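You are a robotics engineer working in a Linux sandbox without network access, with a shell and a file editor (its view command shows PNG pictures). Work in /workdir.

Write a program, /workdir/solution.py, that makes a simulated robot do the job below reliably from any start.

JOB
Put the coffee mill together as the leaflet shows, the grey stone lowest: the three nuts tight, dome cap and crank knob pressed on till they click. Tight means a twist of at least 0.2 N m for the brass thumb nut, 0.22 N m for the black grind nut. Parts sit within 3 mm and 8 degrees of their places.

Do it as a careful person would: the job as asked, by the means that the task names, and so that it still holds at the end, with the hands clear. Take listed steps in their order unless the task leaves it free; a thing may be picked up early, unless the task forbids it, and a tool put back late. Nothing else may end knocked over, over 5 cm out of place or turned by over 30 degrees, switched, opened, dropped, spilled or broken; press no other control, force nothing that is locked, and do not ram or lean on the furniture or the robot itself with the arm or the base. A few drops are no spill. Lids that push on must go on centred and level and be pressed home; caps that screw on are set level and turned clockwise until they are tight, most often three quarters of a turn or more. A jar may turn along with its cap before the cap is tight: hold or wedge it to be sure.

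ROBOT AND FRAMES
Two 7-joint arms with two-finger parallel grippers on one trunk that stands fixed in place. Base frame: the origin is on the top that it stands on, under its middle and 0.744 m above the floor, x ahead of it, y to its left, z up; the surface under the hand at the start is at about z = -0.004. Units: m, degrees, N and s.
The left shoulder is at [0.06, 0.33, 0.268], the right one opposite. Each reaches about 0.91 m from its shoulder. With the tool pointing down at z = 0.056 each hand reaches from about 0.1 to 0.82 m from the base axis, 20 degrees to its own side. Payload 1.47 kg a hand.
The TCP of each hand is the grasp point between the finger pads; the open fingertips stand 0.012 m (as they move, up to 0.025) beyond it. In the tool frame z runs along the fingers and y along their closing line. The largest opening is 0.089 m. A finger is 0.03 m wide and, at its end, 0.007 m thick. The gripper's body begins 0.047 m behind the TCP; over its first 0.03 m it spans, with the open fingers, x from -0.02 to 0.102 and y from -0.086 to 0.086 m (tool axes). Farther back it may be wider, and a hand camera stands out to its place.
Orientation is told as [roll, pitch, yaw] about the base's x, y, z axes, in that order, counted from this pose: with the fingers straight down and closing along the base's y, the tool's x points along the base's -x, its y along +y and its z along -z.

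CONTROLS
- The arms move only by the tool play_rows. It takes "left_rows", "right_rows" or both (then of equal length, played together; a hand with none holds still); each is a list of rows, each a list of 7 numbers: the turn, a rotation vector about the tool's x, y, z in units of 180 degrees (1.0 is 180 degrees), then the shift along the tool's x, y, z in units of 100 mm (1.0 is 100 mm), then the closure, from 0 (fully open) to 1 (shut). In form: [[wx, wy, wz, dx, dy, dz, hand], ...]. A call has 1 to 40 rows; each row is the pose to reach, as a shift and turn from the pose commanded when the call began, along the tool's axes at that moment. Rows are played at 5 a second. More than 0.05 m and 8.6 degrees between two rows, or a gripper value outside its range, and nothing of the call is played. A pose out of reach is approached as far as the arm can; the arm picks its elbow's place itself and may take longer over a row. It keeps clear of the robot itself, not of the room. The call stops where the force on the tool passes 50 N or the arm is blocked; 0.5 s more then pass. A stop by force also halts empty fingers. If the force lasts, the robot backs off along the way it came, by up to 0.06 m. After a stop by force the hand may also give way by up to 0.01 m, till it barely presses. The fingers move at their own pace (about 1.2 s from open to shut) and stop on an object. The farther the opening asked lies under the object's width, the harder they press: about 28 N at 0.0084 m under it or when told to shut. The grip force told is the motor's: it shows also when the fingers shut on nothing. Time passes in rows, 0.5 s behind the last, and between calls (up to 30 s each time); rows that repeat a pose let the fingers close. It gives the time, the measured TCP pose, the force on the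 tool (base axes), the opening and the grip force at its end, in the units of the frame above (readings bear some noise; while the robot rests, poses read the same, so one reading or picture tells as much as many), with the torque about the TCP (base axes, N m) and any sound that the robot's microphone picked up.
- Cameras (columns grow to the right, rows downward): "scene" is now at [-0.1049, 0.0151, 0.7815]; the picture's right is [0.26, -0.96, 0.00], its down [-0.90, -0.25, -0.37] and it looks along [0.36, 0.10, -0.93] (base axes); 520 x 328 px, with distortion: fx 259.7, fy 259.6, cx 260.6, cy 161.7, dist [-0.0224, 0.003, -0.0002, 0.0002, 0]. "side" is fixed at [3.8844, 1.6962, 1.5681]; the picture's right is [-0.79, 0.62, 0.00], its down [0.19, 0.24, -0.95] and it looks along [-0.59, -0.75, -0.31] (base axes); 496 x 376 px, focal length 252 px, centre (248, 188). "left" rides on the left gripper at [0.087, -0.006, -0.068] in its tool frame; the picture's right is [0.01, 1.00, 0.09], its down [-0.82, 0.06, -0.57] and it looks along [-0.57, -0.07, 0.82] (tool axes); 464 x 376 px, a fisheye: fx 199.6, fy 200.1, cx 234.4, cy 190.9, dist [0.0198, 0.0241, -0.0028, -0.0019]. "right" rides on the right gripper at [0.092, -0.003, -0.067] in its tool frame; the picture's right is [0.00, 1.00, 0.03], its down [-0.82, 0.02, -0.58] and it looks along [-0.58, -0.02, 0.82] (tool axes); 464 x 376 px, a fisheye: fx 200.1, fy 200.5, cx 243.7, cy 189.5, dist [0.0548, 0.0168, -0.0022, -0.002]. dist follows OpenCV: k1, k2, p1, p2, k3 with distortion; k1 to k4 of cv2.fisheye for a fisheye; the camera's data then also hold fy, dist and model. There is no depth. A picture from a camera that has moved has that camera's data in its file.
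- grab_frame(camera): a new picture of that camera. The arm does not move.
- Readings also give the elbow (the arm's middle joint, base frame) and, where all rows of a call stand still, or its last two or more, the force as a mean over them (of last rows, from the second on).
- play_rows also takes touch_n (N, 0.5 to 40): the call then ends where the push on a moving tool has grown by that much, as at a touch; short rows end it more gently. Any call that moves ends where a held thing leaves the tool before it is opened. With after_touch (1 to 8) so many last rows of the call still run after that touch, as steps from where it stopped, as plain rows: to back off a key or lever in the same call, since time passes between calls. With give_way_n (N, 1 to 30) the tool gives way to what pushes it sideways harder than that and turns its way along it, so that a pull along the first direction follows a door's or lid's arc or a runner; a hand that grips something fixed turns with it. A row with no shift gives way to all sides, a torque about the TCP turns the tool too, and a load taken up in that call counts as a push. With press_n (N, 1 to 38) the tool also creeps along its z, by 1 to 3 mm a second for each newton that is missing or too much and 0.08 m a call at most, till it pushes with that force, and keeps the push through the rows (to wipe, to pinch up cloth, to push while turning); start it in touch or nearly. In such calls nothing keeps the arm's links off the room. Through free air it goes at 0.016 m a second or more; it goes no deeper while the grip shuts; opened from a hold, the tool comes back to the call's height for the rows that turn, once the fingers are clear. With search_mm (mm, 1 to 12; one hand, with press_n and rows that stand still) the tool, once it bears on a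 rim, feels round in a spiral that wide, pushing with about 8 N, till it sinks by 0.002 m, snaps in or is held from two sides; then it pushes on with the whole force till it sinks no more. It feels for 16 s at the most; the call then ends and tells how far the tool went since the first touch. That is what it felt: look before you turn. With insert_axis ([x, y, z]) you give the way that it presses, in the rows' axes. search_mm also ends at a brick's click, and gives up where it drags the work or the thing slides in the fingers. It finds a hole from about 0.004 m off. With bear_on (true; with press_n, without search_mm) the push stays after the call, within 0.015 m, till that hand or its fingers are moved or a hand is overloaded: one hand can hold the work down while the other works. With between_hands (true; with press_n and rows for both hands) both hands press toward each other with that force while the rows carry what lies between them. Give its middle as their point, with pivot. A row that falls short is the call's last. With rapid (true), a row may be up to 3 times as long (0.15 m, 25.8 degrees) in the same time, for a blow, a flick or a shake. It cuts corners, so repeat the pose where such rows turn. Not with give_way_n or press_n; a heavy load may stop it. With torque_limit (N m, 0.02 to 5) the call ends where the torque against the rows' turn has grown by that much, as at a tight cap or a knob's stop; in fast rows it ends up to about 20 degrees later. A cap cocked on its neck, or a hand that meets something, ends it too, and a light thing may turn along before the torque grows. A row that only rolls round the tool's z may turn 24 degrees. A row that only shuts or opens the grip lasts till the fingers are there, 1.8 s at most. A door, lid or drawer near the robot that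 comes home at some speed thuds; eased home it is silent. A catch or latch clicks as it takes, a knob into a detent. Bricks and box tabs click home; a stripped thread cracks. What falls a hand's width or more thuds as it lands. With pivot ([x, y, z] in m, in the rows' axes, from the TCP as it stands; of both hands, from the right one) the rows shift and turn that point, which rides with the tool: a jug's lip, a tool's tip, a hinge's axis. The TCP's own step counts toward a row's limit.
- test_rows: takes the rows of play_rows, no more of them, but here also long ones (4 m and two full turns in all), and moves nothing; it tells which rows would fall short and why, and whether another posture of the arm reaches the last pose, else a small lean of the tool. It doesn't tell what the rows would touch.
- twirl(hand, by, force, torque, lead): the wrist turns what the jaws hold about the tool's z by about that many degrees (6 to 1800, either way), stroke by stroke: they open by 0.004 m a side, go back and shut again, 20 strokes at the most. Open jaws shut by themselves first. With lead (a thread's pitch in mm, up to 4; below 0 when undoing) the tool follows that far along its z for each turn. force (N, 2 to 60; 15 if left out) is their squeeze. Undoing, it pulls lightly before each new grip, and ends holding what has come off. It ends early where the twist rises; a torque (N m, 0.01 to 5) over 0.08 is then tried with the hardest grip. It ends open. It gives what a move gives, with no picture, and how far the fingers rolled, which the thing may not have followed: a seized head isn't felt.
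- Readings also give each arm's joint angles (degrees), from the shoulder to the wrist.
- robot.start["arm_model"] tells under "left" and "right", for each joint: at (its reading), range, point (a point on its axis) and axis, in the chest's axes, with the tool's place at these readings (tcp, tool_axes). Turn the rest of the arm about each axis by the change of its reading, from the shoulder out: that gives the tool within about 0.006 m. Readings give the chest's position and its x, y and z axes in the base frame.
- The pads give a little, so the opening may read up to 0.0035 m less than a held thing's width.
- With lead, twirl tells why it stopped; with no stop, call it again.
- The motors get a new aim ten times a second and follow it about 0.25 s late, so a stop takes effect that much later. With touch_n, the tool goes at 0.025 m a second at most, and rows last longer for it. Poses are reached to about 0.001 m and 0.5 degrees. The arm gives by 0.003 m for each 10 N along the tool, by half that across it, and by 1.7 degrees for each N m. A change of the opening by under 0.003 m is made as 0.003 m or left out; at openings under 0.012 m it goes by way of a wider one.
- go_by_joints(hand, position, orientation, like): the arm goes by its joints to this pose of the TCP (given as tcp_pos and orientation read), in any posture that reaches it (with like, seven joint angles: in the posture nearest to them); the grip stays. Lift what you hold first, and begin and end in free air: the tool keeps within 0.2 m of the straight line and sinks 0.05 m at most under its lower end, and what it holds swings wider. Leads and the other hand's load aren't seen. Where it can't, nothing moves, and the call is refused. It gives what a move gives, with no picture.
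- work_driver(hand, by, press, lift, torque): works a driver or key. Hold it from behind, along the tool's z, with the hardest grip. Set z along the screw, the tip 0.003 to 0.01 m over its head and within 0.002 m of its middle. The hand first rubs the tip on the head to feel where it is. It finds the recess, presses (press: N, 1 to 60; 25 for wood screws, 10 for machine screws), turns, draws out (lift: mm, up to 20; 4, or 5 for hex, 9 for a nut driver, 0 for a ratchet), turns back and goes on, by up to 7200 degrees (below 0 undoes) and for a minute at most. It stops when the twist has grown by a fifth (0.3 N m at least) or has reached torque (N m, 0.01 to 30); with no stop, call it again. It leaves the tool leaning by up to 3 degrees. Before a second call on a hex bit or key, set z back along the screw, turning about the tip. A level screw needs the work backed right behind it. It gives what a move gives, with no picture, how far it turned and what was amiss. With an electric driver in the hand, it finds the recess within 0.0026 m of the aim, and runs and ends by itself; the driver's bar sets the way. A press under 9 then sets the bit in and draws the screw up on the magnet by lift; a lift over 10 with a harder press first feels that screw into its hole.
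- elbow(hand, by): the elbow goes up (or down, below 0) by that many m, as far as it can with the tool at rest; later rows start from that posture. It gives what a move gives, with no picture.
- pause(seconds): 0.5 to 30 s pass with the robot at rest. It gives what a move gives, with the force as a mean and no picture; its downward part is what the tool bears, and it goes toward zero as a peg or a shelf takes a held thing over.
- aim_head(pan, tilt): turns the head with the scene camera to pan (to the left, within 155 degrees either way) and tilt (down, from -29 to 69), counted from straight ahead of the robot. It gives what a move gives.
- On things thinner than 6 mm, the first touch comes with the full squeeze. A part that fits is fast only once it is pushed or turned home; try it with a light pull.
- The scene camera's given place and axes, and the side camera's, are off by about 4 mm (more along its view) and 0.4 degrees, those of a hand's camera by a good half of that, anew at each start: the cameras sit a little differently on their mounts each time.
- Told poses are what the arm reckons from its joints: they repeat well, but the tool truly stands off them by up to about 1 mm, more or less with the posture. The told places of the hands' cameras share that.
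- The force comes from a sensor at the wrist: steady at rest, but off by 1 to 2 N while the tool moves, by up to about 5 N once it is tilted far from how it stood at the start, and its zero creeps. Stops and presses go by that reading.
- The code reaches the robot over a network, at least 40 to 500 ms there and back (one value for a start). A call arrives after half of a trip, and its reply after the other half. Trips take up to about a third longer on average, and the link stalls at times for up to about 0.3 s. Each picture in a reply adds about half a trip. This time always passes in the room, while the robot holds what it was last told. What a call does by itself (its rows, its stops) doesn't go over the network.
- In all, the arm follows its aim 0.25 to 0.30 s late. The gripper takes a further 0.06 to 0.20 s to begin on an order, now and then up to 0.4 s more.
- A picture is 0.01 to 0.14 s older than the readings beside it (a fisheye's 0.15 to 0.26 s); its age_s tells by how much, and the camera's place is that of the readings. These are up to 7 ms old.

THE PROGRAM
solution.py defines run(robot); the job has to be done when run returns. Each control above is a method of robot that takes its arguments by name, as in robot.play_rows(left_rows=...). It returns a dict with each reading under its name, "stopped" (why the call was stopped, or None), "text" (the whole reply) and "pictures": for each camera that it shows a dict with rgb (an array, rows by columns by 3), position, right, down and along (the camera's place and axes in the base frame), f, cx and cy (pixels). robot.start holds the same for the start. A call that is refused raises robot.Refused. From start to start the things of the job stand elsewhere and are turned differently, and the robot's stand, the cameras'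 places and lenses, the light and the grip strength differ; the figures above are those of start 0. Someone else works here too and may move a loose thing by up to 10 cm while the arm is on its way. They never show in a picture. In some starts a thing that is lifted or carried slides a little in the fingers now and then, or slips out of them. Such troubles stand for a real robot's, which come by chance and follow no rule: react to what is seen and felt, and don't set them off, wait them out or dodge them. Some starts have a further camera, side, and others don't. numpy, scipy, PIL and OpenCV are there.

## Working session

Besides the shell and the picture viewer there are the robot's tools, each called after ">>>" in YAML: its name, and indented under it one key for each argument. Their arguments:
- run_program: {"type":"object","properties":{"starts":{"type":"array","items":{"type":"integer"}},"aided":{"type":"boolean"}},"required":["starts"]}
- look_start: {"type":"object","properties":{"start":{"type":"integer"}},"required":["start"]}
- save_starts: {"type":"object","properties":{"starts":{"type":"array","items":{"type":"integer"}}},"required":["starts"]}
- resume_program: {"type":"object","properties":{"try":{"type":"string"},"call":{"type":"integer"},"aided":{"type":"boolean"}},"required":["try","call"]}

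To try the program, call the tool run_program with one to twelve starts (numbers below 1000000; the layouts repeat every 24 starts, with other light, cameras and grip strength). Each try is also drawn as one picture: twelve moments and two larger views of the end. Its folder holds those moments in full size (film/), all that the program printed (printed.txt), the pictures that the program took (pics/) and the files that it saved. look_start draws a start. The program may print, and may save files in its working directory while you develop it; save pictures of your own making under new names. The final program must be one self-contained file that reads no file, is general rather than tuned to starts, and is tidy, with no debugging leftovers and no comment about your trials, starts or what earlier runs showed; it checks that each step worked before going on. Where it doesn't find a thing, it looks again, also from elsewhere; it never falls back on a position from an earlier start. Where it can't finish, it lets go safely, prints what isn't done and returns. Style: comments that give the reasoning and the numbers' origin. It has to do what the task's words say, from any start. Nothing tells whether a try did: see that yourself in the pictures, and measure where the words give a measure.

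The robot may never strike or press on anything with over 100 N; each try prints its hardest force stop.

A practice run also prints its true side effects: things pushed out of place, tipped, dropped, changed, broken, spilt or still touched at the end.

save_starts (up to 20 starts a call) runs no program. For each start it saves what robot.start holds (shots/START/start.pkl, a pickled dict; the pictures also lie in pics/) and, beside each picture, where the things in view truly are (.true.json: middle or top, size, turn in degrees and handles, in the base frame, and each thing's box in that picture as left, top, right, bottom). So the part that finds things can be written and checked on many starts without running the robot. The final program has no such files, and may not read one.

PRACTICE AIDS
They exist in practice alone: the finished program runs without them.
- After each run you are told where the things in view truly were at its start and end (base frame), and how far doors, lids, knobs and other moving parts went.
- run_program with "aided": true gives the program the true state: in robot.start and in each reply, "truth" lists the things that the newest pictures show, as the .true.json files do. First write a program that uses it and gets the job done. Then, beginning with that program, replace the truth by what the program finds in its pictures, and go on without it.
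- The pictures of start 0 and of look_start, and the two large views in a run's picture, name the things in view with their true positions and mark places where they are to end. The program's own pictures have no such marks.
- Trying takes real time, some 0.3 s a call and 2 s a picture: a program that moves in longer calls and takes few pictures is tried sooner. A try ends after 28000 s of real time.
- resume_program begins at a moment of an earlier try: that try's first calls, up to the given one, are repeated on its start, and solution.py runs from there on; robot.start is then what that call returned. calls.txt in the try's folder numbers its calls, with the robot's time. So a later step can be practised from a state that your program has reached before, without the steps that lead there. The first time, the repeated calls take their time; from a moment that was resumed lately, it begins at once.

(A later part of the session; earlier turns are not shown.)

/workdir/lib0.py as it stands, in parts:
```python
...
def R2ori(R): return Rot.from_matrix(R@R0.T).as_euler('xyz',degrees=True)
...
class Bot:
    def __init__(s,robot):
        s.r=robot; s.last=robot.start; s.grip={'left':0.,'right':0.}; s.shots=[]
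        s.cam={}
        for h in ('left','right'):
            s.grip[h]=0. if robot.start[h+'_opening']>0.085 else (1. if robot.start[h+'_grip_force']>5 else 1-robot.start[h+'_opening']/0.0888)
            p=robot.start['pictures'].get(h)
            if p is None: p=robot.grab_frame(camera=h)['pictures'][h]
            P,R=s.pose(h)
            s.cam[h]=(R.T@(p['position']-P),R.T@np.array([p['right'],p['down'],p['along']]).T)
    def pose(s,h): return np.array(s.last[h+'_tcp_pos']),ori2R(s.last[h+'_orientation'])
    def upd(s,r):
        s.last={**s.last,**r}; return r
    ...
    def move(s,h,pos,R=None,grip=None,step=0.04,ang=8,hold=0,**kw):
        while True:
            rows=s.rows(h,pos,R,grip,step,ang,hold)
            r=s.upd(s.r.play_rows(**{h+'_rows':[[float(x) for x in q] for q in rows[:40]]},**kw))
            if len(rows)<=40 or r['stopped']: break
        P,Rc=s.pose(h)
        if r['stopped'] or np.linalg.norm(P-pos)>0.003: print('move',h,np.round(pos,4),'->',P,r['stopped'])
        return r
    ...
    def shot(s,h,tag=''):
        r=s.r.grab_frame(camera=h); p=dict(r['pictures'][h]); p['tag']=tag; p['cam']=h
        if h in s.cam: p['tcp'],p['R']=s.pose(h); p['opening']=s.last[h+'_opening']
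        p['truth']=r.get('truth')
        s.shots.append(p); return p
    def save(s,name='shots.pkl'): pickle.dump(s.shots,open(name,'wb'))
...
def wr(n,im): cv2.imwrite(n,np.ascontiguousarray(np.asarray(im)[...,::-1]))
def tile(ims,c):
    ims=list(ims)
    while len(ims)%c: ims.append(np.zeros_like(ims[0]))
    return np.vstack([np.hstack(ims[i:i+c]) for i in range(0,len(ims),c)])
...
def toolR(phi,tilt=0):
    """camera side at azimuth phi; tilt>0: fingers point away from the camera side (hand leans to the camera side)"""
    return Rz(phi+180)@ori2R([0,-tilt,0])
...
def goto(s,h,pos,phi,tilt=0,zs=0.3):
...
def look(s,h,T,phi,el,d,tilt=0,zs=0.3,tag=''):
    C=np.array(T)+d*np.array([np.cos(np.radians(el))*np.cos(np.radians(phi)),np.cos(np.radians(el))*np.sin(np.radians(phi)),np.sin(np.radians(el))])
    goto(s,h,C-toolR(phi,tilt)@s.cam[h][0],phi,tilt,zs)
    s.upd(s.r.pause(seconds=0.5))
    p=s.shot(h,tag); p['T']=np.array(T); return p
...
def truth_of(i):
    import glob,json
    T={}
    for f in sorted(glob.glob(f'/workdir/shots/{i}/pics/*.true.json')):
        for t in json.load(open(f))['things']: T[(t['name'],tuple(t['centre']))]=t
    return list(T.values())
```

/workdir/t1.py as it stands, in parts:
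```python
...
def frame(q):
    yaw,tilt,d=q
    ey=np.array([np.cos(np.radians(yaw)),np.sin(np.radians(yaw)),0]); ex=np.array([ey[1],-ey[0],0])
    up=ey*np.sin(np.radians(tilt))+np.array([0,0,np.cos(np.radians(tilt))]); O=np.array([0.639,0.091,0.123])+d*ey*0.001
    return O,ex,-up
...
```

View /workdir/v/a.png

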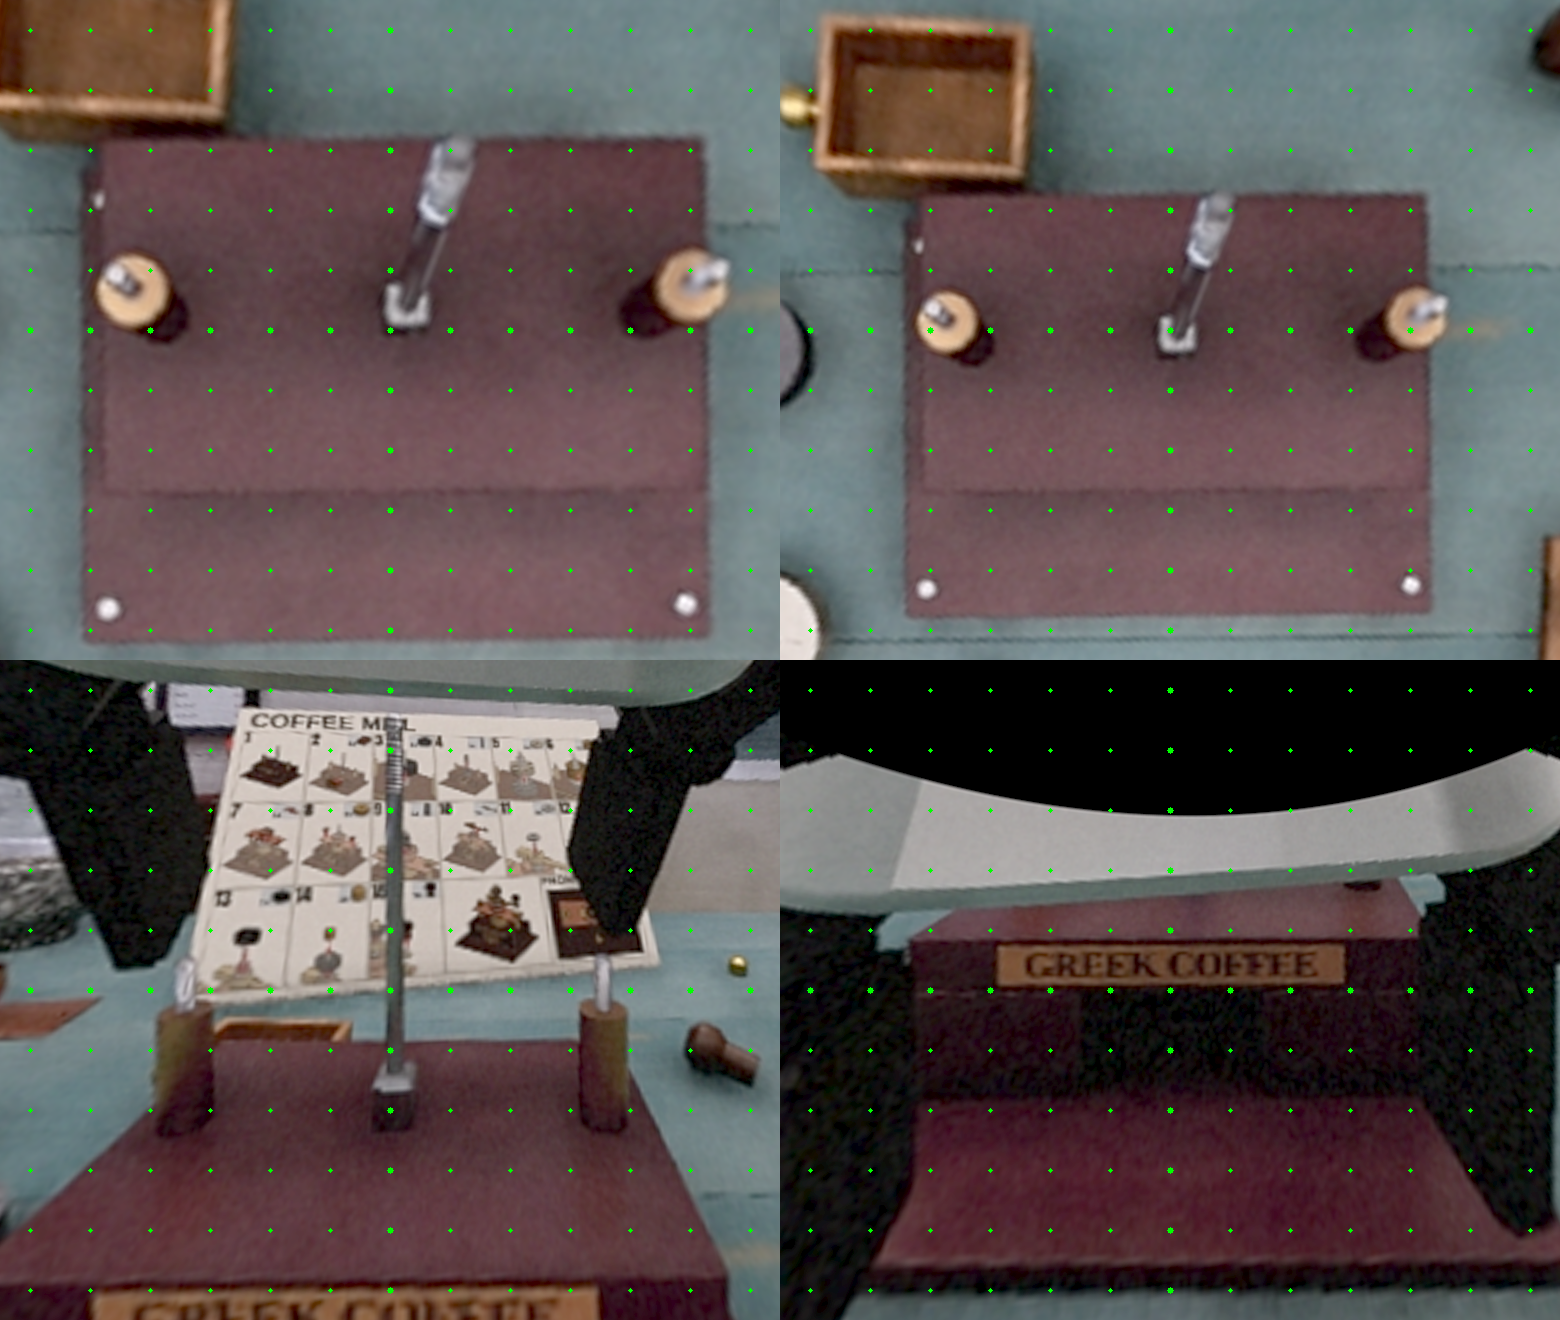

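```bash
mkdir -p /workdir/src; cd /workdir; cat > src/a_geom.py <<'E'
import itertools
from dataclasses import dataclass, field

import cv2
import numpy as np
from scipy import ndimage
from scipy.spatial import ConvexHull
from scipy.spatial.transform import Rotation

# ----------------------------------------------------------------------------
# Poses: 4 x 4 matrices. Lengths are mm and angles degrees throughout; only the
# class Arm and the class View convert from and to the robot's metres.
# ----------------------------------------------------------------------------

UP = np.array([0.0, 0.0, 1.0])


def shift(x=0.0, y=0.0, z=0.0):
    pose = np.eye(4)
    pose[:3, 3] = x, y, z
    return pose


def turn(x=0.0, y=0.0, z=0.0):
    """The turn by a rotation vector."""
    pose = np.eye(4)
    pose[:3, :3] = cv2.Rodrigues(np.radians([float(x), float(y), float(z)]))[0]
    return pose


def inverse(pose):
    return np.linalg.inv(pose)


def apply(pose, points):
    return np.asarray(points, float) @ pose[:3, :3].T + pose[:3, 3]


def rotation_vector(pose):
    return Rotation.from_matrix(pose[:3, :3]).as_rotvec(degrees=True)


def norm(vectors):
    return np.linalg.norm(vectors, axis=-1)


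def unit(vectors):
    return vectors / (norm(vectors)[..., None] + 1e-12)


def wrap(angle, period=360.0):
    return (angle + period / 2) % period - period / 2


def azimuth(vector):
    return float(np.degrees(np.arctan2(vector[1], vector[0])))


def heading(angle):
    return np.array([np.cos(np.radians(angle)), np.sin(np.radians(angle)), 0.0])


def lean_of(pose):
    """The angle between a pose's z and the vertical."""
    return float(np.degrees(np.arccos(np.clip(pose[2, 2], -1, 1))))


def between(first, last, share):
    step = inverse(first) @ last
    return first @ shift(*step[:3, 3] * share) @ turn(*rotation_vector(step) * share)


def tool_pose(point, side, tilt=0.0):
    """The tool at a point, its camera toward the azimuth `side`. With tilt 0
    the fingers point down; above 0 the hand leans toward its camera."""
    return shift(*point) @ turn(z=side) @ turn(y=tilt) @ turn(x=180)


def side_and_tilt(tool):
    side = azimuth(tool[:3, 1]) + 90
    return side, float(np.degrees(np.arctan2(-tool[:3, 2] @ heading(side), -tool[2, 2])))
E
cat > src/b_shape.py <<'E'
from a_geom import *  # DEV

# ----------------------------------------------------------------------------
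# Shapes: unions of convex solids with flat marks (holes, labels) on their faces
# ----------------------------------------------------------------------------


def ring(radius, z, x=0.0, y=0.0):
    """A polygon whose sides' middles lie on the circle."""
    count = int(np.clip(4 * round(radius / 2), 16, 48))
    angles = (np.arange(count) + 0.5) * 2 * np.pi / count
    reach = radius / np.cos(np.pi / count)
    return np.c_[x + reach * np.cos(angles), y + reach * np.sin(angles), np.full(count, z)]


def rectangle(x0, x1, y0, y1, z):
    return np.array([[x0, y0, z], [x1, y0, z], [x1, y1, z], [x0, y1, z]], float)


def square(side, z):
    return rectangle(-side / 2, side / 2, -side / 2, side / 2, z)


def box(x0, x1, y0, y1, z0, z1):
    return np.r_[rectangle(x0, x1, y0, y1, z0), rectangle(x0, x1, y0, y1, z1)]


def lathe(*profile, x=0.0, y=0.0):
    """A convex round solid from (radius, z) pairs."""
    widest = max(radius for radius, _ in profile)
    return np.vstack([ring(widest, 0) * radius / widest + [x, y, z] for radius, z in profile])


def rod(radius, z0, z1, x=0.0, y=0.0):
    return lathe((radius, z0), (radius, z1), x=x, y=y)


class Shape:
    """What a camera can see of a thing: its edges and its coloured surfaces.

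    solids: (corner points, material); marks: (outline, material), the outline
    running anticlockwise seen from outside."""

    CREASE = np.cos(np.radians(35))  # faces that meet more flatly count as one round surface

    def __init__(self, solids, marks=(), spacing=3.0):
        self.spacing = spacing
        self.corners = [np.asarray(points, float) for points, _ in solids]
        self.planes, edges, skin = [], [], []
        for points, (_, material) in zip(self.corners, solids):
            hull = ConvexHull(points)
            self.planes.append(np.unique(hull.equations.round(5), axis=0))
            edges += self._hull_edges(hull)
            skin += self._hull_skin(hull, material)
        for outline, material in marks:
            normal = unit(np.cross(outline[1] - outline[0], outline[2] - outline[1]))
            sides = np.roll(outline, -1, axis=0) - outline
            for start, side in zip(outline, sides):
                edges += self._edge(start, start + side, normal, normal, True)
            inward = unit(np.cross(normal, sides))
            skin = [entry for entry in skin if abs((entry[0] - outline[0]) @ normal) > 0.5
                    or ((entry[0] - outline) * inward).sum(1).min() < -1]
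            if material:
                middle = outline.mean(0)
                skin += [((middle * 2 + corner) / 3, normal, material)
                         for corner in outline[::len(outline) // 4]]
        (self.edge, self.tangent, self.face_a, self.face_b, self.sharp,
         self.length) = map(np.array, zip(*edges))
        self.skin, self.skin_normal, self.material = map(np.array, zip(*skin))
        self.points = np.vstack(self.corners)

    def _edge(self, start, end, face_a, face_b, sharp):
        length = norm(end - start)
        count = max(1, int(round(length / self.spacing)))
        return [(start + (end - start) * (k + 0.5) / count, (end - start) / length,
                 face_a, face_b, sharp, length / count) for k in range(count)]

    def _hull_edges(self, hull):
        edges, normals = [], hull.equations[:, :3]
        for a, corner in itertools.product(range(len(normals)), range(3)):
            b = hull.neighbors[a, corner]
            bend = normals[a] @ normals[b]
            if a < b and bend < 0.9999:
                start, end = hull.points[np.delete(hull.simplices[a], corner)]
                edges += self._edge(start, end, normals[a], normals[b], bend < self.CREASE)
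        return edges

    def _hull_skin(self, hull, material):
        """Points spread evenly over the faces, by a low-discrepancy sequence."""
        a, b, c = hull.points[hull.simplices].transpose(1, 0, 2)
        area = np.cumsum(norm(np.cross(b - a, c - a)) / 2)
        k = np.arange(int(np.clip(area[-1] / self.spacing ** 2, 20, 300))) + 0.5
        face = np.searchsorted(area, k / len(k) * area[-1])
        u, v = np.sqrt(k * 0.7548777 % 1)[:, None], (k * 0.5698403 % 1)[:, None]
        points = a[face] * (1 - u) + u * (b[face] * (1 - v) + c[face] * v)
        return [(point, normal, material) for point, normal in zip(points, hull.equations[face, :3])]

    def hides(self, points, eye, inset=0.2):
        """Which points the shape hides from the eye (all in the shape's frame)."""
        hidden = np.zeros(len(points), bool)
        for planes in self.planes:
            at_point = points @ planes[:, :3].T + planes[:, 3] + inset
            change = planes[:, :3] @ eye + planes[:, 3] + inset - at_point
            crossing = -at_point / np.where(np.abs(change) < 1e-9, 1e-9, change)
            enter = np.where(change <= -1e-9, crossing, 0).max(1, initial=0)
            hidden |= enter < np.where(change > -1e-9, crossing, 1).min(1, initial=1)
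        return hidden

    def edges_seen(self, eye):
        """The indices of the creases and silhouettes that show from the eye."""
        sight = unit(eye - self.edge)
        a, b = (sight * self.face_a).sum(1) > 0, (sight * self.face_b).sum(1) > 0
        index = np.flatnonzero(np.where(self.sharp, a | b, a != b))
        return index[~self.hides(self.edge[index], eye)]

    def skin_seen(self, eye):
        index = np.flatnonzero((unit(eye - self.skin) * self.skin_normal).sum(1) > 0.35)
        return index[~self.hides(self.skin[index], eye)]

    def distance(self, points):
        """A lower bound of the points' distance from the shape; below 0 inside it."""
        return np.min([(points @ p[:, :3].T + p[:, 3]).max(1) for p in self.planes], axis=0)
E
cat > src/c_view.py <<'E'
from b_shape import *  # DEV

# ----------------------------------------------------------------------------
# Pictures, and fitting shapes to their edges
# ----------------------------------------------------------------------------

FULL_OPENING = 88.8


def fingertip(opening):
    """How far the fingertips stand beyond the TCP. The fingers swing on 55 mm
    links, which gives the stated 12 mm when open and 25 mm at the most."""
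    return np.sqrt(55 ** 2 - (opening / 2 - 9) ** 2) - 29.9


FINGER = Shape([(np.r_[rectangle(-9, 9, 0, 6, 0), rectangle(-16, 16, 0, 8, -12),
                       rectangle(-16, 16, 0, 15, -40)], None),
                (box(-15, 15, 4, 40, -75, -38), None)], spacing=20)
PALM = Shape([(np.r_[rectangle(-22, 22, -40, 40, -46), rectangle(-40, 40, -55, 55, -110)], None)],
             spacing=40)


def sample(image, pixels, how=cv2.INTER_LINEAR):
    """The image's values at pixel places of any array shape."""
    flat = np.clip(pixels.reshape(-1, 2), -9, 9999).astype(np.float32)
    padded = np.zeros((len(flat) // 256 + 1, 256, 2), np.float32)
    padded.reshape(-1, 2)[:len(flat)] = flat
    values = cv2.remap(image, padded, None, how).reshape((-1,) + image.shape[2:])
    return values[:len(flat)].reshape(pixels.shape[:-1] + image.shape[2:])


class View:
    """One picture. That of a hand's camera follows the arm's `mount`, so a later
    calibration of the mount corrects earlier pictures too."""

    def __init__(self, picture, arm=None):
        self.arm = arm
        self.told = np.eye(4)
        axes = np.array([picture['right'], picture['down'], picture['along']], float).T
        self.told[:3, :3] = Rotation.from_matrix(axes).as_matrix()
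        self.told[:3, 3] = np.array(picture['position']) * 1000
        self.focal = np.array([picture['f'], picture.get('fy', picture['f'])])
        self.centre = np.array([picture['cx'], picture['cy']])
        self.distortion = np.r_[picture.get('dist', []), np.zeros(5)]
        self.fisheye = picture.get('model') == 'fisheye'
        self.rgb = np.asarray(picture['rgb'], np.uint8)
        self.opening = arm.opening if arm else None
        self._slopes = None
        self.valid = self._free_pixels()

    @property
    def tool(self):
        return self.told @ inverse(self.arm.told_mount)

    @property
    def camera(self):
        return self.tool @ self.arm.mount if self.arm else self.told

    def project(self, points):
        """Pixels of points that are given in the camera's frame."""
        across = np.hypot(points[..., 0], points[..., 1]) + 1e-9
        angle = np.arctan2(across, points[..., 2])
        k = self.distortion
        if self.fisheye:
            radius = angle * np.polyval([k[3], k[2], k[1], k[0], 1], angle ** 2)
        else:
            slope = np.tan(np.minimum(angle, 1.1))
            radius = slope * np.polyval([k[4], k[1], k[0], 1], slope ** 2)
        radius = np.where(angle < 1.4, radius, 9.0)
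        return points[..., :2] * (radius / across)[..., None] * self.focal + self.centre

    def pixels(self, points):
        """Pixels of points that are given in the base frame."""
        return self.project(apply(inverse(self.camera), points))

    def outline(self, points):
        """The outline in the picture of a convex solid (camera frame)."""
        share = np.linspace(0, 1, 5)[:, None, None, None]
        dense = (points[:, None] * share + points[None] * (1 - share)).reshape(-1, 3)
        dense = dense[dense[:, 2] > 0.18 * norm(dense)]
        return cv2.convexHull(self.project(dense).round().astype(np.int32)) if len(dense) else None

    def blank(self, mask, points):
        outline = self.outline(points)
        if outline is not None:
            cv2.fillConvexPoly(mask, outline, 0)

    def _free_pixels(self):
        """1 where the picture shows neither the lens's black rim nor the own gripper."""
        valid = np.ones(self.rgb.shape[:2], np.uint8)
        if self.arm:
            rows, columns = np.indices(valid.shape)
            radius = np.hypot(columns - self.centre[0], rows - self.centre[1]).astype(int)
            lit = ndimage.mean(self.rgb.max(2) > 30, radius, np.arange(radius.max()))
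            valid[radius > np.flatnonzero(lit > 0.2).max(initial=0) - 3] = 0
            from_tool = inverse(self.arm.mount)
            self.blank(valid, apply(from_tool, PALM.points))
            for solid, sign in itertools.product(FINGER.corners, (1, -1)):
                corners = (solid + [0, self.opening / 2, fingertip(self.opening)]) * [1, sign, 1]
                self.blank(valid, apply(from_tool, corners))
        return cv2.erode(valid, np.ones((5, 5), np.uint8), borderValue=0)

    def free(self, pixels):
        return sample(self.valid, pixels, cv2.INTER_NEAREST) > 0

    @property
    def slopes(self):
        """Gradients of brightness and two colour differences, relative to the local
        brightness, so that edges count alike in light and shade."""
        if self._slopes is None:
            mix = np.array([[0.3, 0.55, 0.15], [0.7, -0.7, 0], [0.25, 0.25, -0.5]], np.float32)
            image = cv2.GaussianBlur(self.rgb.astype(np.float32) @ mix.T, (0, 0), 0.6)
            level = (cv2.GaussianBlur(image[..., 0], (0, 0), 6) + 40)[..., None]
            self._slopes = [cv2.Scharr(image, -1, *d) / 32 / level for d in ((1, 0), (0, 1))]
        return self._slopes

    def slope_along(self, pixels, directions, how=cv2.INTER_LINEAR):
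        across, down = (sample(slope, pixels, how) for slope in self.slopes)
        return norm(across * directions[..., :1] + down * directions[..., 1:])


@dataclass
class Trace:
    """The edges of a shape that show in one picture."""
    index: np.ndarray
    pixels: np.ndarray
    normals: np.ndarray
    weights: np.ndarray


def trace(view, shape, to_camera, blockers=()):
    """blockers: (shape, its pose in the camera's frame) of what may stand in front."""
    index = shape.edges_seen(inverse(to_camera)[:3, 3])
    points = apply(to_camera, shape.edge[index])
    pixels = view.project(points)
    keep = view.free(pixels)
    for other, pose in blockers:
        back = inverse(pose)
        keep &= ~other.hides(apply(back, points), back[:3, 3])
    index, points, pixels = index[keep], points[keep], pixels[keep]
    along = view.project(points + shape.tangent[index] @ to_camera[:3, :3].T) - pixels
    # A sample speaks for the pixels along its piece of edge, three at the most.
    weights = np.minimum(norm(along) * shape.length[index], 3) / 3
    return Trace(index, pixels, unit(along)[:, ::-1] * [1, -1], weights)


EDGE_SLOPE = 0.035  # relative slope of an edge that counts half; grain gives about a third of it


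def nearest_edges(view, found, reach):
    """For each traced point the offset (pixels) to the best edge within reach, and its strength."""
    steps = np.arange(-reach - 0.5, reach + 0.51, 0.5)
    normals = found.normals[:, None]
    slope = view.slope_along(found.pixels[:, None] + steps[:, None] * normals, normals, cv2.INTER_CUBIC)
    inner = slope[:, 1:-1]
    peaks = (inner >= slope[:, :-2]) & (inner > slope[:, 2:])
    best = (inner * peaks * np.exp(-(steps[1:-1] / reach) ** 2)).argmax(1)
    rows = np.arange(len(best))
    before, peak, after = (slope[rows, best + k] for k in range(3))
    offset = steps[best + 1] + 0.25 * np.clip((after - before) / (2 * peak - before - after + 1e-9), -1, 1)
    return offset, peaks[rows, best] * peak ** 2 / (peak ** 2 + EDGE_SLOPE ** 2)


def fit(sights, spread, reaches=(4, 3, 2, 1.5, 1.5)):
    """Robust Gauss-Newton fit of parameters that start at 0 with the given prior spread.

    sights(parameters) lists (view, shape, pose in the camera's frame, blockers).
    Returns the parameters and their standard errors."""
    spread = np.asarray(spread, float)
    values = np.zeros(len(spread))
    for reach in reaches:
        normal, gradient = np.diag(spread ** -2), -values / spread ** 2
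        nudged = [sights(values + step) for step in np.diag(spread * 0.01)]
        for k, (view, shape, to_camera, blockers) in enumerate(sights(values)):
            found = trace(view, shape, to_camera, blockers)
            if len(found.index) < 4:
                continue
            offset, strength = nearest_edges(view, found, reach)
            moved = np.array([apply(other[k][2], shape.edge[found.index]) for other in nudged])
            rates = ((view.project(moved) - found.pixels) * found.normals).sum(2).T / (spread * 0.01)
            # Cauchy weights; one edge point is good to about 0.4 pixels.
            weights = found.weights * strength / (1 + (offset / (0.35 * reach)) ** 2) / 0.4 ** 2
            normal = normal + rates.T @ (rates * weights[:, None])
            gradient = gradient + rates.T @ (weights * offset)
        values = values + np.linalg.solve(normal, gradient)
    return values, np.sqrt(np.diag(np.linalg.inv(normal)))
E
cat > dev.py <<'E'
import sys; sys.path.insert(0,'/workdir/src'); sys.path.insert(0,'/workdir')
from c_view import *
import pickle, lib0, time
from lib0 import wr,tile
np.set_printoptions(suppress=True,linewidth=170,precision=2)
class FakeArm:
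    def __init__(s,p):
        T=np.eye(4); T[:3,:3]=p['R']; T[:3,3]=p['tcp']*1000
        s.told_mount=inverse(T)@View(p).told; s.mount=s.told_mount.copy(); s.opening=88.8
def load(f):
    S=pickle.load(open(f,'rb')); arms={}; V=[]
    for p in S:
        if p['cam'] in('left','right'):
            a=arms.setdefault(p['cam'],FakeArm(p)); a.opening=p['opening']*1000
        else: a=None
        v=View(p,a); v.p=p; V.append(v)
    return V,arms
def gam(im,g=.65): return ((im/255)**g*255).astype(np.uint8)
def overlay(view,items,n=390,pad=1.25,full=False):
    """items: (shape,to_camera,blockers)"""
    tr=[trace(view,*it) for it in items]; px=np.vstack([t.pixels for t in tr]+[np.zeros((0,2))])
    if full or len(px)<2: c=np.array(view.rgb.shape[1::-1])/2; h=c[0]
    else: c=(px.min(0)+px.max(0))/2; h=max((px.max(0)-px.min(0)).max()/2*pad,14)
    k=n/2/h; M=np.array([[k,0,n/2-k*c[0]],[0,k,n/2-k*c[1]]])
    im=gam(cv2.warpAffine(view.rgb,M,(n,n),flags=cv2.INTER_CUBIC))
    m=cv2.warpAffine(view.valid,M,(n,n),flags=0); im[(m>0)&(cv2.erode(m,np.ones((3,3)))==0)]=(0,0,255)
    for q in px: cv2.circle(im,tuple(((q*k+M[:,2])*16).round().astype(int)),16,(0,255,0),-1,cv2.LINE_AA,4)
    return im
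def label(im,t):
    im=np.ascontiguousarray(im)
    for i,l in enumerate(t.split('\n')):
        cv2.putText(im,l,(2,12+13*i),0,0.42,(0,0,0),3); cv2.putText(im,l,(2,12+13*i),0,0.42,(255,255,0),1)
    return im
def fitdims(make,sights,d0,spread,reaches=(4,3,3,2,2,1.5,1.5,1.5)):
    """make(d)->Shape; sights(values,shape); fits dims + pose. dims by edge-normal displacement."""
    names=list(d0); d=np.array([d0[k] for k in names],float); dd0=d.copy(); spread=np.array(spread,float); values=np.zeros(len(spread))
    from scipy.spatial import cKDTree
    for reach in reaches:
        shape=make(**dict(zip(names,d))); D=[]
        for i in range(len(d)):
            e=d.copy(); e[i]+=0.02; s2=make(**dict(zip(names,e)))
            f=lambda s:np.c_[s.edge,np.abs(s.tangent)*30,(s.face_a+s.face_b)*30]
            j=cKDTree(f(s2)).query(f(shape))[1]; m=s2.edge[j]-shape.edge; m-=shape.tangent*(m*shape.tangent).sum(1)[:,None]; m[norm(m)>0.06]=0; D.append(m)
        normal=np.diag(np.r_[spread**-2,np.ones(len(d))/9]); gradient=-np.r_[values/spread**2,(d-dd0)/9]; res=[]
        nudged=[sights(values+s,shape) for s in np.diag(spread*.01)]
        for k,(view,sh,tc,bl) in enumerate(sights(values,shape)):
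            found=trace(view,sh,tc,bl)
            if len(found.index)<4: continue
            offset,strength=nearest_edges(view,found,reach); E=sh.edge[found.index]
            moved=np.array([apply(o[k][2],E) for o in nudged]+[apply(tc,E+m[found.index]) for m in D])
            rates=((view.project(moved)-found.pixels)*found.normals).sum(2).T/np.r_[spread*.01,np.full(len(d),.02)]
            w=found.weights*strength/(1+(offset/(.35*reach))**2)/.16
            normal=normal+rates.T@(rates*w[:,None]); gradient=gradient+rates.T@(w*offset); res.append(np.median(abs(offset[strength>.5])))
        st=np.linalg.solve(normal,gradient); values+=st[:len(values)]; d+=st[len(values):]
    se=np.sqrt(np.diag(np.linalg.inv(normal)))
    print(' pose',values,'res',np.array(res)); print('  ',', '.join(f'{k}={v:.2f}({e:.2f})' for k,v,e in zip(names,d,se[len(values):])))
    return values,dict(zip(names,d))
E
cat > t3.py <<'E'
from dev import *
V,arms=load('runs/006_start13/shots.pkl')
def front(x,z0,z1,y): return np.array([[-x,y,z0],[x,y,z0],[x,y,z1],[-x,y,z1]],float)
def mill(px,pf,pb,pz,bx,bf,bb,bz,lx,l0,l1,sx,sz,st,pr,ph,sr,sh,r,h,bo,boh,cx,cf,cb,cr,ch):
    so=[(box(-px,px,-pf,pb,0,pz),'w'),(box(-bx,bx,-bf,bb,pz,bz),'w'),(box(-bo,bo,-bo,bo,bz,boh),'s'),(rod(r,boh,h),'s')]
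    for s in(1,-1):
        so+=[(rod(pr,bz,ph,s*st),'b'),(rod(sr,ph,sh,s*st),'s')]
    return Shape(so,[(front(lx,l0,l1,-bf),'b'),(front(sx,pz,sz,-bf),'k')]+[(ring(cr,ch,s*cx,y),'s') for s in(1,-1) for y in(-cf,cb)],4)
d=dict(px=104,pf=100,pb=58,pz=8,bx=84,bf=49,bb=49,bz=58,lx=58,l0=43,l1=56,sx=30,sz=42,st=70,pr=8,ph=94,sr=2.5,sh=110,r=3,h=188,bo=6,boh=71,cx=96,cf=92,cb=50,cr=3.5,ch=8.5)
W=V[:20]+[V[33],V[34]]
def sights(q,shape):
    for a,o in((arms['right'],4),(arms['left'],10)): a.mount=a.told_mount@shift(*q[o:o+3])@turn(*q[o+3:o+6])
    M=shift(346+q[0],86+q[1],-4+q[2])@turn(z=-92.5+q[3])
    return [(v,shape,inverse(v.camera)@M,()) for v in W]
t=time.time()
q,d=fitdims(mill,sights,d,[5,5,2,2]+[2,2,3,.3,.3,.3]*2,(6,5,4,3,2,2,1.5,1.5,1.5)); print(time.time()-t)
S=sights(q,mill(**d))
wr('v/a.png',tile([overlay(S[i][0],[S[i][1:]],520,1.05) for i in (3,7,11,16,17,20)],3))
pickle.dump({k:a.mount for k,a in arms.items()},open('mount13.pkl','wb'))
E
python3 t3.py
```

```text
 pose [ 1.86 -0.52  0.61 -0.23  0.3   1.25  1.69  0.01  0.01  0.18 -2.13 -2.49  6.53 -0.24 -0.    0.11] res [0.26 0.28 0.25 0.19 0.26 0.25 0.31 0.35 0.3  0.3  0.28 0.25 0.23 0.23 0.25 0.21 0.24 0.32 0.3  0.36 0.28 0.3 ]
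   px=104.59(0.02), pf=99.42(0.03), pb=59.92(0.04), pz=6.89(0.06), bx=84.31(0.02), bf=49.15(0.03), bb=49.39(0.03), bz=58.77(0.06), lx=55.29(0.09), l0=43.76(0.07), l1=56.16(0.07), sx=29.20(0.08), sz=43.68(0.09), st=67.65(0.03), pr=7.83(0.02), ph=94.93(0.08), sr=2.11(0.03), sh=112.19(0.13), r=2.51(0.02), h=190.22(0.11), bo=5.36(0.04), boh=74.82(0.13), cx=95.62(0.06), cf=87.69(0.08), cb=47.99(0.09), cr=2.91(0.04), ch=8.77(0.11)
8.548824310302734
```

View /workdir/v/a.png

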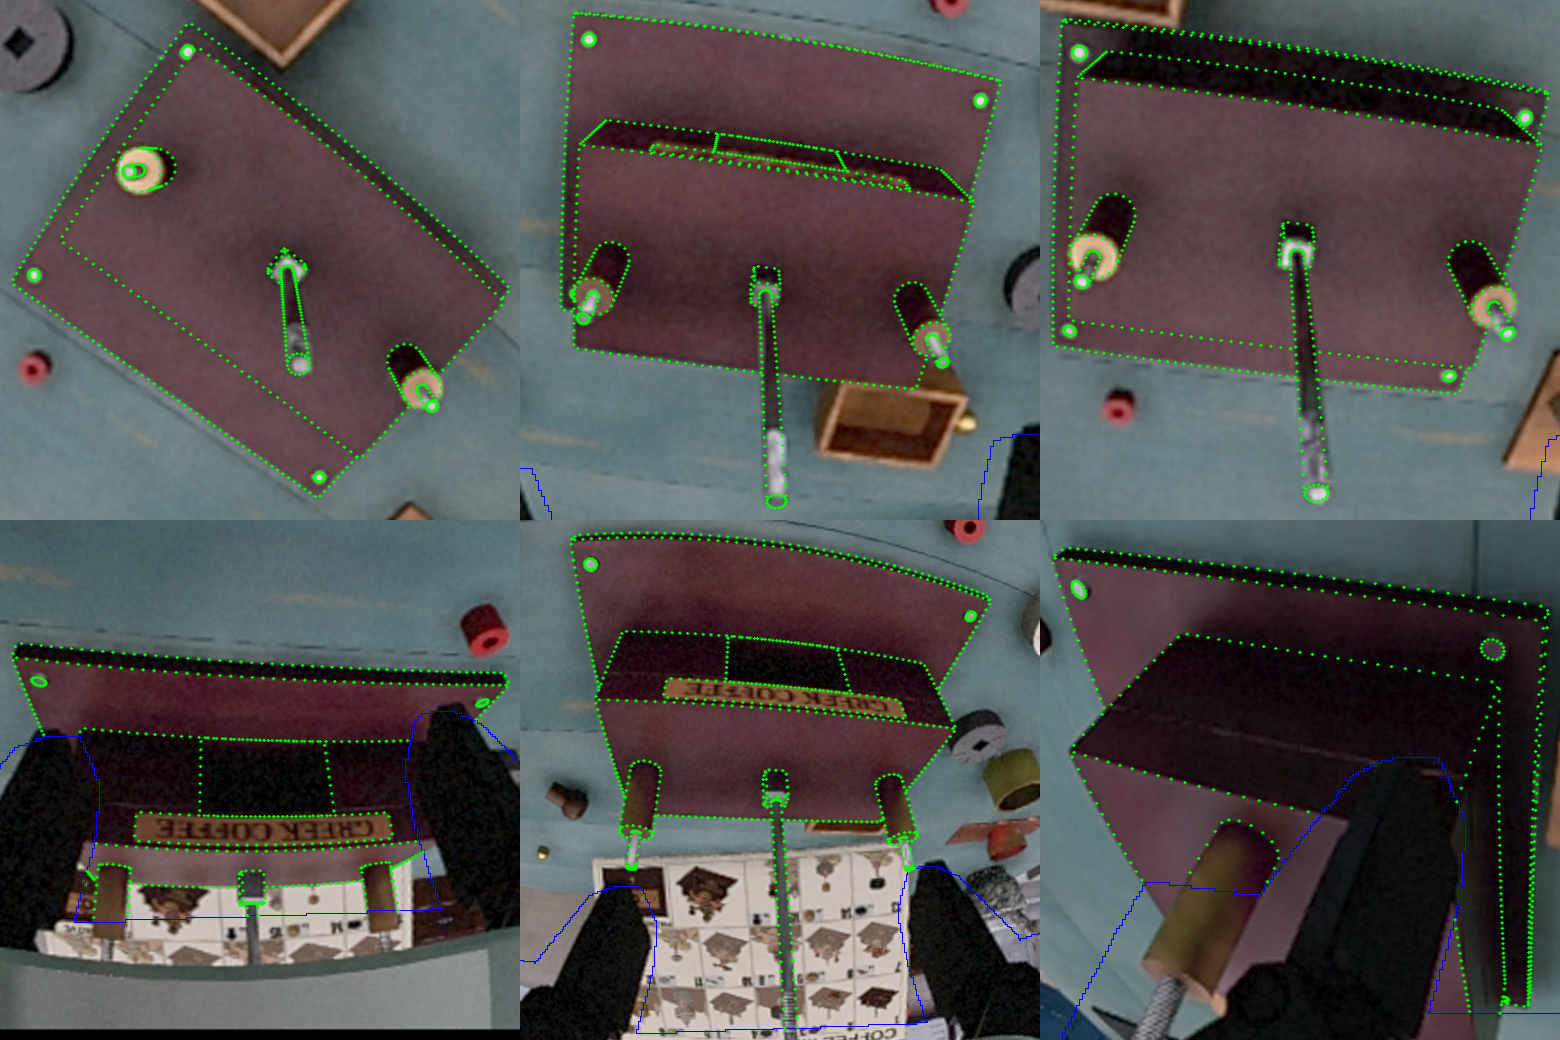

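```bash
cd /workdir; cat > t4.py <<'E'
from dev import *
V,arms=load('runs/006_start13/shots.pkl')
for k,m in pickle.load(open('mount13.pkl','rb')).items(): arms[k].mount=m
TR=lib0.truth_of(13)
def Y(pts,z): return apply(shift(0,0,z)@turn(x=90),pts)
M={
'white runner stone':(lambda r,h,q:Shape([(rod(r,0,h),'a')],[(square(q,h),'k')],2),dict(r=24,h=16,q=13)),
'grey bed stone':(lambda r,h,q:Shape([(rod(r,0,h),'a')],[(square(q,h),'k')],2),dict(r=24,h=16,q=13)),
'feed worm':(lambda r,q:Shape([(rod(r,47,47.8),'a')],[(square(q,47.8),'k')],2),dict(r=10.5,q=13)),
'stone casing':(lambda r,h,q:Shape([(rod(r,0,h),'a')],[(ring(q,h),'k')],2),dict(r=28.5,h=36,q=25.2)),
'red spacer':(lambda r,h,q:Shape([(rod(r,0,h),'a')],[(ring(q,h),'k')],2),dict(r=8,h=12,q=3.3)),
'brass thumb nut':(lambda r,h,q:Shape([(rod(r,0,h),'a')],[(ring(q,h),'k')],2),dict(r=12.2,h=15,q=3)),
'black grind nut':(lambda r,h,q:Shape([(rod(r,0,h),'a')],[(ring(q,h),'k')],2),dict(r=17.6,h=13,q=3.3)),
'thrust washer':(lambda r,h,q:Shape([(rod(r,0,h),'a')],[(ring(q,h),'k')],2),dict(r=12,h=3,q=3.3)),
'square drive sleeve':(lambda r,h,q:Shape([(box(-r,r,-r,r,0,h),'a')],[(ring(q,h),'k')],2),dict(r=6,h=76.6,q=3.3)),
'dome cap':(lambda r,h,q,g:Shape([(lathe((r,0),(r,g),(q,h)),'a')],[],2),dict(r=8,h=16,q=4,g=11.2)),
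'crank knob':(lambda r,a,R,b,c,q,h,r2:Shape([(rod(r,0,a),'a'),(lathe((r,a),(R,b),(r2,c),(q,h)),'a')],[],2),dict(r=8,a=15.5,R=14,b=26,c=34.5,r2=10,q=4,h=38)),
'copper hopper':(lambda L,w,t,r0,r1,r,h,ri,hx,hr:Shape([(box(-L,L,-w,w,0,t),'a'),(lathe((r0,t),(r1,19),(r,h)),'a')],[(ring(ri,h),None),(ring(hr,t,hx),None),(ring(hr,t,-hx),None)],2),dict(L=79.6,w=28.3,t=2,r0=17,r1=25.4,r=28,h=36,ri=26,hx=67.7,hr=3.3)),
'mill crank':(lambda r,h,q,a,w,h0,h1,L,w2,t,px,pr,ph:Shape([(rod(r,0,h),'a'),(box(-a,-12,-w,w,h0,h1),'a'),(box(12,L,-w2,w2,0,t),'a'),(rod(pr,t,ph,px),'a')],[(square(q,h),'k')],2),dict(r=14.9,h=14,q=13,a=36,w=9,h0=0,h1=14,L=83,w2=6,t=6,px=76,pr=3,ph=21)),
'grounds drawer':(lambda w,l,h,t,kz,sr,a,b,c,kr,k2:Shape([(box(-w,w,-l,l,0,h),'a'),(Y(rod(sr,l,a),kz),'a'),(Y(lathe((sr,a),(kr,b),(k2,c)),kz),'a')],[(rectangle(-w+t,w-t,-l+t,l-t,h),None)],2),dict(w=28,l=38,h=33,t=3,kz=17,sr=4,a=46,b=51,c=58,kr=8,k2=5.5)),
}
ims=[]
for n,(mk,d) in M.items():
    t=[t for t in TR if t['name']==n][0]; W=[v for v in V if v.p['tag']==n][:2]
    P=shift(t['centre'][0]*1000,t['centre'][1]*1000,t['foot_top_z'][0]*1000)@turn(z=t['yaw'])
    if 'crank knob'==n: P=shift(*np.array(t['centre'])*1000)@turn(z=53)@turn(y=78)@shift(z=-19)
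    if 'mill crank'==n: P=P@shift(-23.5)
    if 'drawer' in n: P=P@shift(0,10)
    def sights(q,shape): return [(v,shape,inverse(v.camera)@shift(*q[:3])@shift(*P[:3,3])@turn(z=q[3])@shift(*-P[:3,3])@P,()) for v in W]
    print(n); q,d=fitdims(mk,sights,d,[2,2,1,8],(6,5,4,3,2,2,1.5,1.5,1.5))
    ims+=[overlay(s[0],[s[1:]],220,1.1) for s in sights(q,mk(**d))]
wr('v/a.png',tile(ims,7))
E
python3 t4.py
cat > solution.py <<'E'
import sys,os; sys.path.insert(0,'/workdir')
from lib0 import *
def run(robot):
    b=Bot(robot)
    for h in ('left','right'):
        sg=1 if h=='left' else -1
        r=b.upd(robot.go_by_joints(hand=h,position=[0.35,0.15*sg,0.36],orientation=list(map(float,R2ori(toolR(0)))),like=[30,-10,0,110,0,85,30])); print(r['clock'],r[h+'_joint angles'],r[h+'_tcp_pos'],r['stopped'])
    print(r['text'][:200])
    # the right camera looks level at the left gripper
    b.goto('left',[0.35,0.22,0.3],0)
    b.look('right',[0.35,0.22,0.38],-90,0,0.25,tilt=55,zs=0,tag='g')
    for c in (0.25,0.5,0.6,0.7,0.8,0.85,0.9,1.0):
        r=b.move('left',b.pose('left')[0],grip=c); print(c,r['clock'],r['left_opening'],r['left_grip_force'])
        if c in (0.5,1.0): b.shot('right','g')
    b.goto('left',[0.35,0.22,0.3],90); b.upd(robot.pause(seconds=.5)); b.shot('right','g'); b.shot('left','f')
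    for c in (0.5,0):
        r=b.move('left',b.pose('left')[0],grip=c); print(c,r['clock'],r['left_opening']); b.shot('right','g'); b.shot('left','f')
    b.goto('left',[0.2,0.65,0.35],60)
    b.goto('right',[0.53,-0.33,0.04],0)
    b.move('right',b.pose('right')[0],grip=1)
    for tn,st in ((3,0.005),(3,0.002),(3,0.001),(1.5,0.0005)):
        b.move('right',[0.53,-0.33,0.03],toolR(0),step=0.01)
        r=b.move('right',[0.53,-0.33,0.012],toolR(0),step=st,touch_n=tn); print(r['clock'],r['right_wrist_force'],[k for k in r if k not in robot.start])
    print(r['text'][:300])
    r=b.move('right',b.pose('right')[0],toolR(0),hold=8,press_n=10); print(r['text'][:100],r['clock'],r['right_tcp_pos'],r['right_wrist_force'],{k:r[k] for k in r if k not in robot.start})
    r=b.upd(robot.pause(seconds=1)); print(r['right_tcp_pos'],r['right_wrist_force'])
    r=b.move('right',[0.53,-0.33,0.1],toolR(0),step=0.01); print(r['right_tcp_pos'],r['right_orientation'])
    r=robot.test_rows(right_rows=[[0,0,0,1,0,0,1],[0,0,0,4,0,0,1],[0,0,0,-3.5,0,0,1]]); print(r)
    r=robot.test_rows(right_rows=[[0,0,0,1,0,0,1]]); print(r)
    b.save()
E
```

```text
white runner stone
 pose [ 0.57  0.01  0.41 -0.56] res [0.32 0.3 ]
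   r=24.01(0.02), h=15.96(0.12), q=12.42(0.08)
grey bed stone
 pose [ 1.02 -0.02 -0.38 -0.22] res [0.27 0.21]
   r=24.01(0.02), h=16.30(0.13), q=12.68(0.07)
feed worm
 pose [-0.13  0.17  0.15 -0.67] res [0.34 0.37]
   r=10.65(0.03), q=12.49(0.08)
stone casing
 pose [ 0.26  0.11  0.11 -2.64] res [0.45 0.26]
   r=28.43(0.02), h=36.31(0.16), q=24.81(0.02)
red spacer
 pose [-0.13 -0.23  0.62 -1.15] res [0.29 0.28]
   r=7.90(0.03), h=11.96(0.16), q=3.16(0.05)
brass thumb nut
 pose [ 0.08 -0.5   0.04  2.05] res [0.65 0.35]
   r=12.09(0.04), h=15.78(0.28), q=2.99(0.07)
black grind nut
 pose [ 0.27 -0.43  3.52  0.55] res [0.45 0.43]
   r=17.41(0.03), h=10.59(0.18), q=3.15(0.07)
thrust washer
 pose [ 0.12 -0.4   3.36  0.42] res [0.47 0.32]
   r=11.92(0.04), h=0.14(0.16), q=3.07(0.07)
square drive sleeve
 pose [ 0.5  -0.02 -0.49 -3.4 ] res [0.25 0.71]
   r=5.42(0.04), h=78.24(0.53), q=3.03(0.07)
dome cap
 pose [ 0.22 -0.33  0.95  6.94] res [0.3  0.53]
   r=7.81(0.05), h=16.08(0.25), q=3.98(0.07), g=11.87(0.24)
crank knob
 pose [-0.33 -0.64  0.63 -0.19] res [0.41 0.44]
   r=8.60(0.06), a=16.84(0.13), R=15.50(0.17), b=27.54(0.14), c=36.90(0.15), r2=9.12(0.19), q=3.37(1.26), h=38.58(0.27)
copper hopper
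 pose [ 0.56 -0.12  1.29 -0.55] res [0.24 0.24]
   L=79.96(0.05), w=28.31(0.03), t=1.26(0.24), r0=20.35(0.09), r1=25.17(0.15), r=27.27(0.02), h=34.74(0.23), ri=27.27(0.02), hx=68.03(0.08), hr=3.87(0.05)
mill crank
 pose [ 0.87  0.41  0.94 -0.48] res [0.25 0.17]
   r=15.04(0.03), h=13.28(0.51), q=12.50(0.07), a=35.69(0.08), w=7.27(0.04), h0=-0.08(0.68), h1=10.85(0.53), L=79.67(1.75), w2=5.09(0.06), t=6.17(1.25), px=72.87(1.65), pr=2.79(0.10), ph=20.17(1.11)
grounds drawer
 pose [ 0.83 -0.28  0.22  0.13] res [0.3  0.26]
   w=28.06(0.03), l=38.15(0.05), h=32.37(0.20), t=3.83(0.03), kz=19.04(0.24), sr=1.90(0.07), a=47.51(0.16), b=49.82(0.10), c=58.08(0.14), kr=8.06(0.12), k2=2.22(0.16)
```

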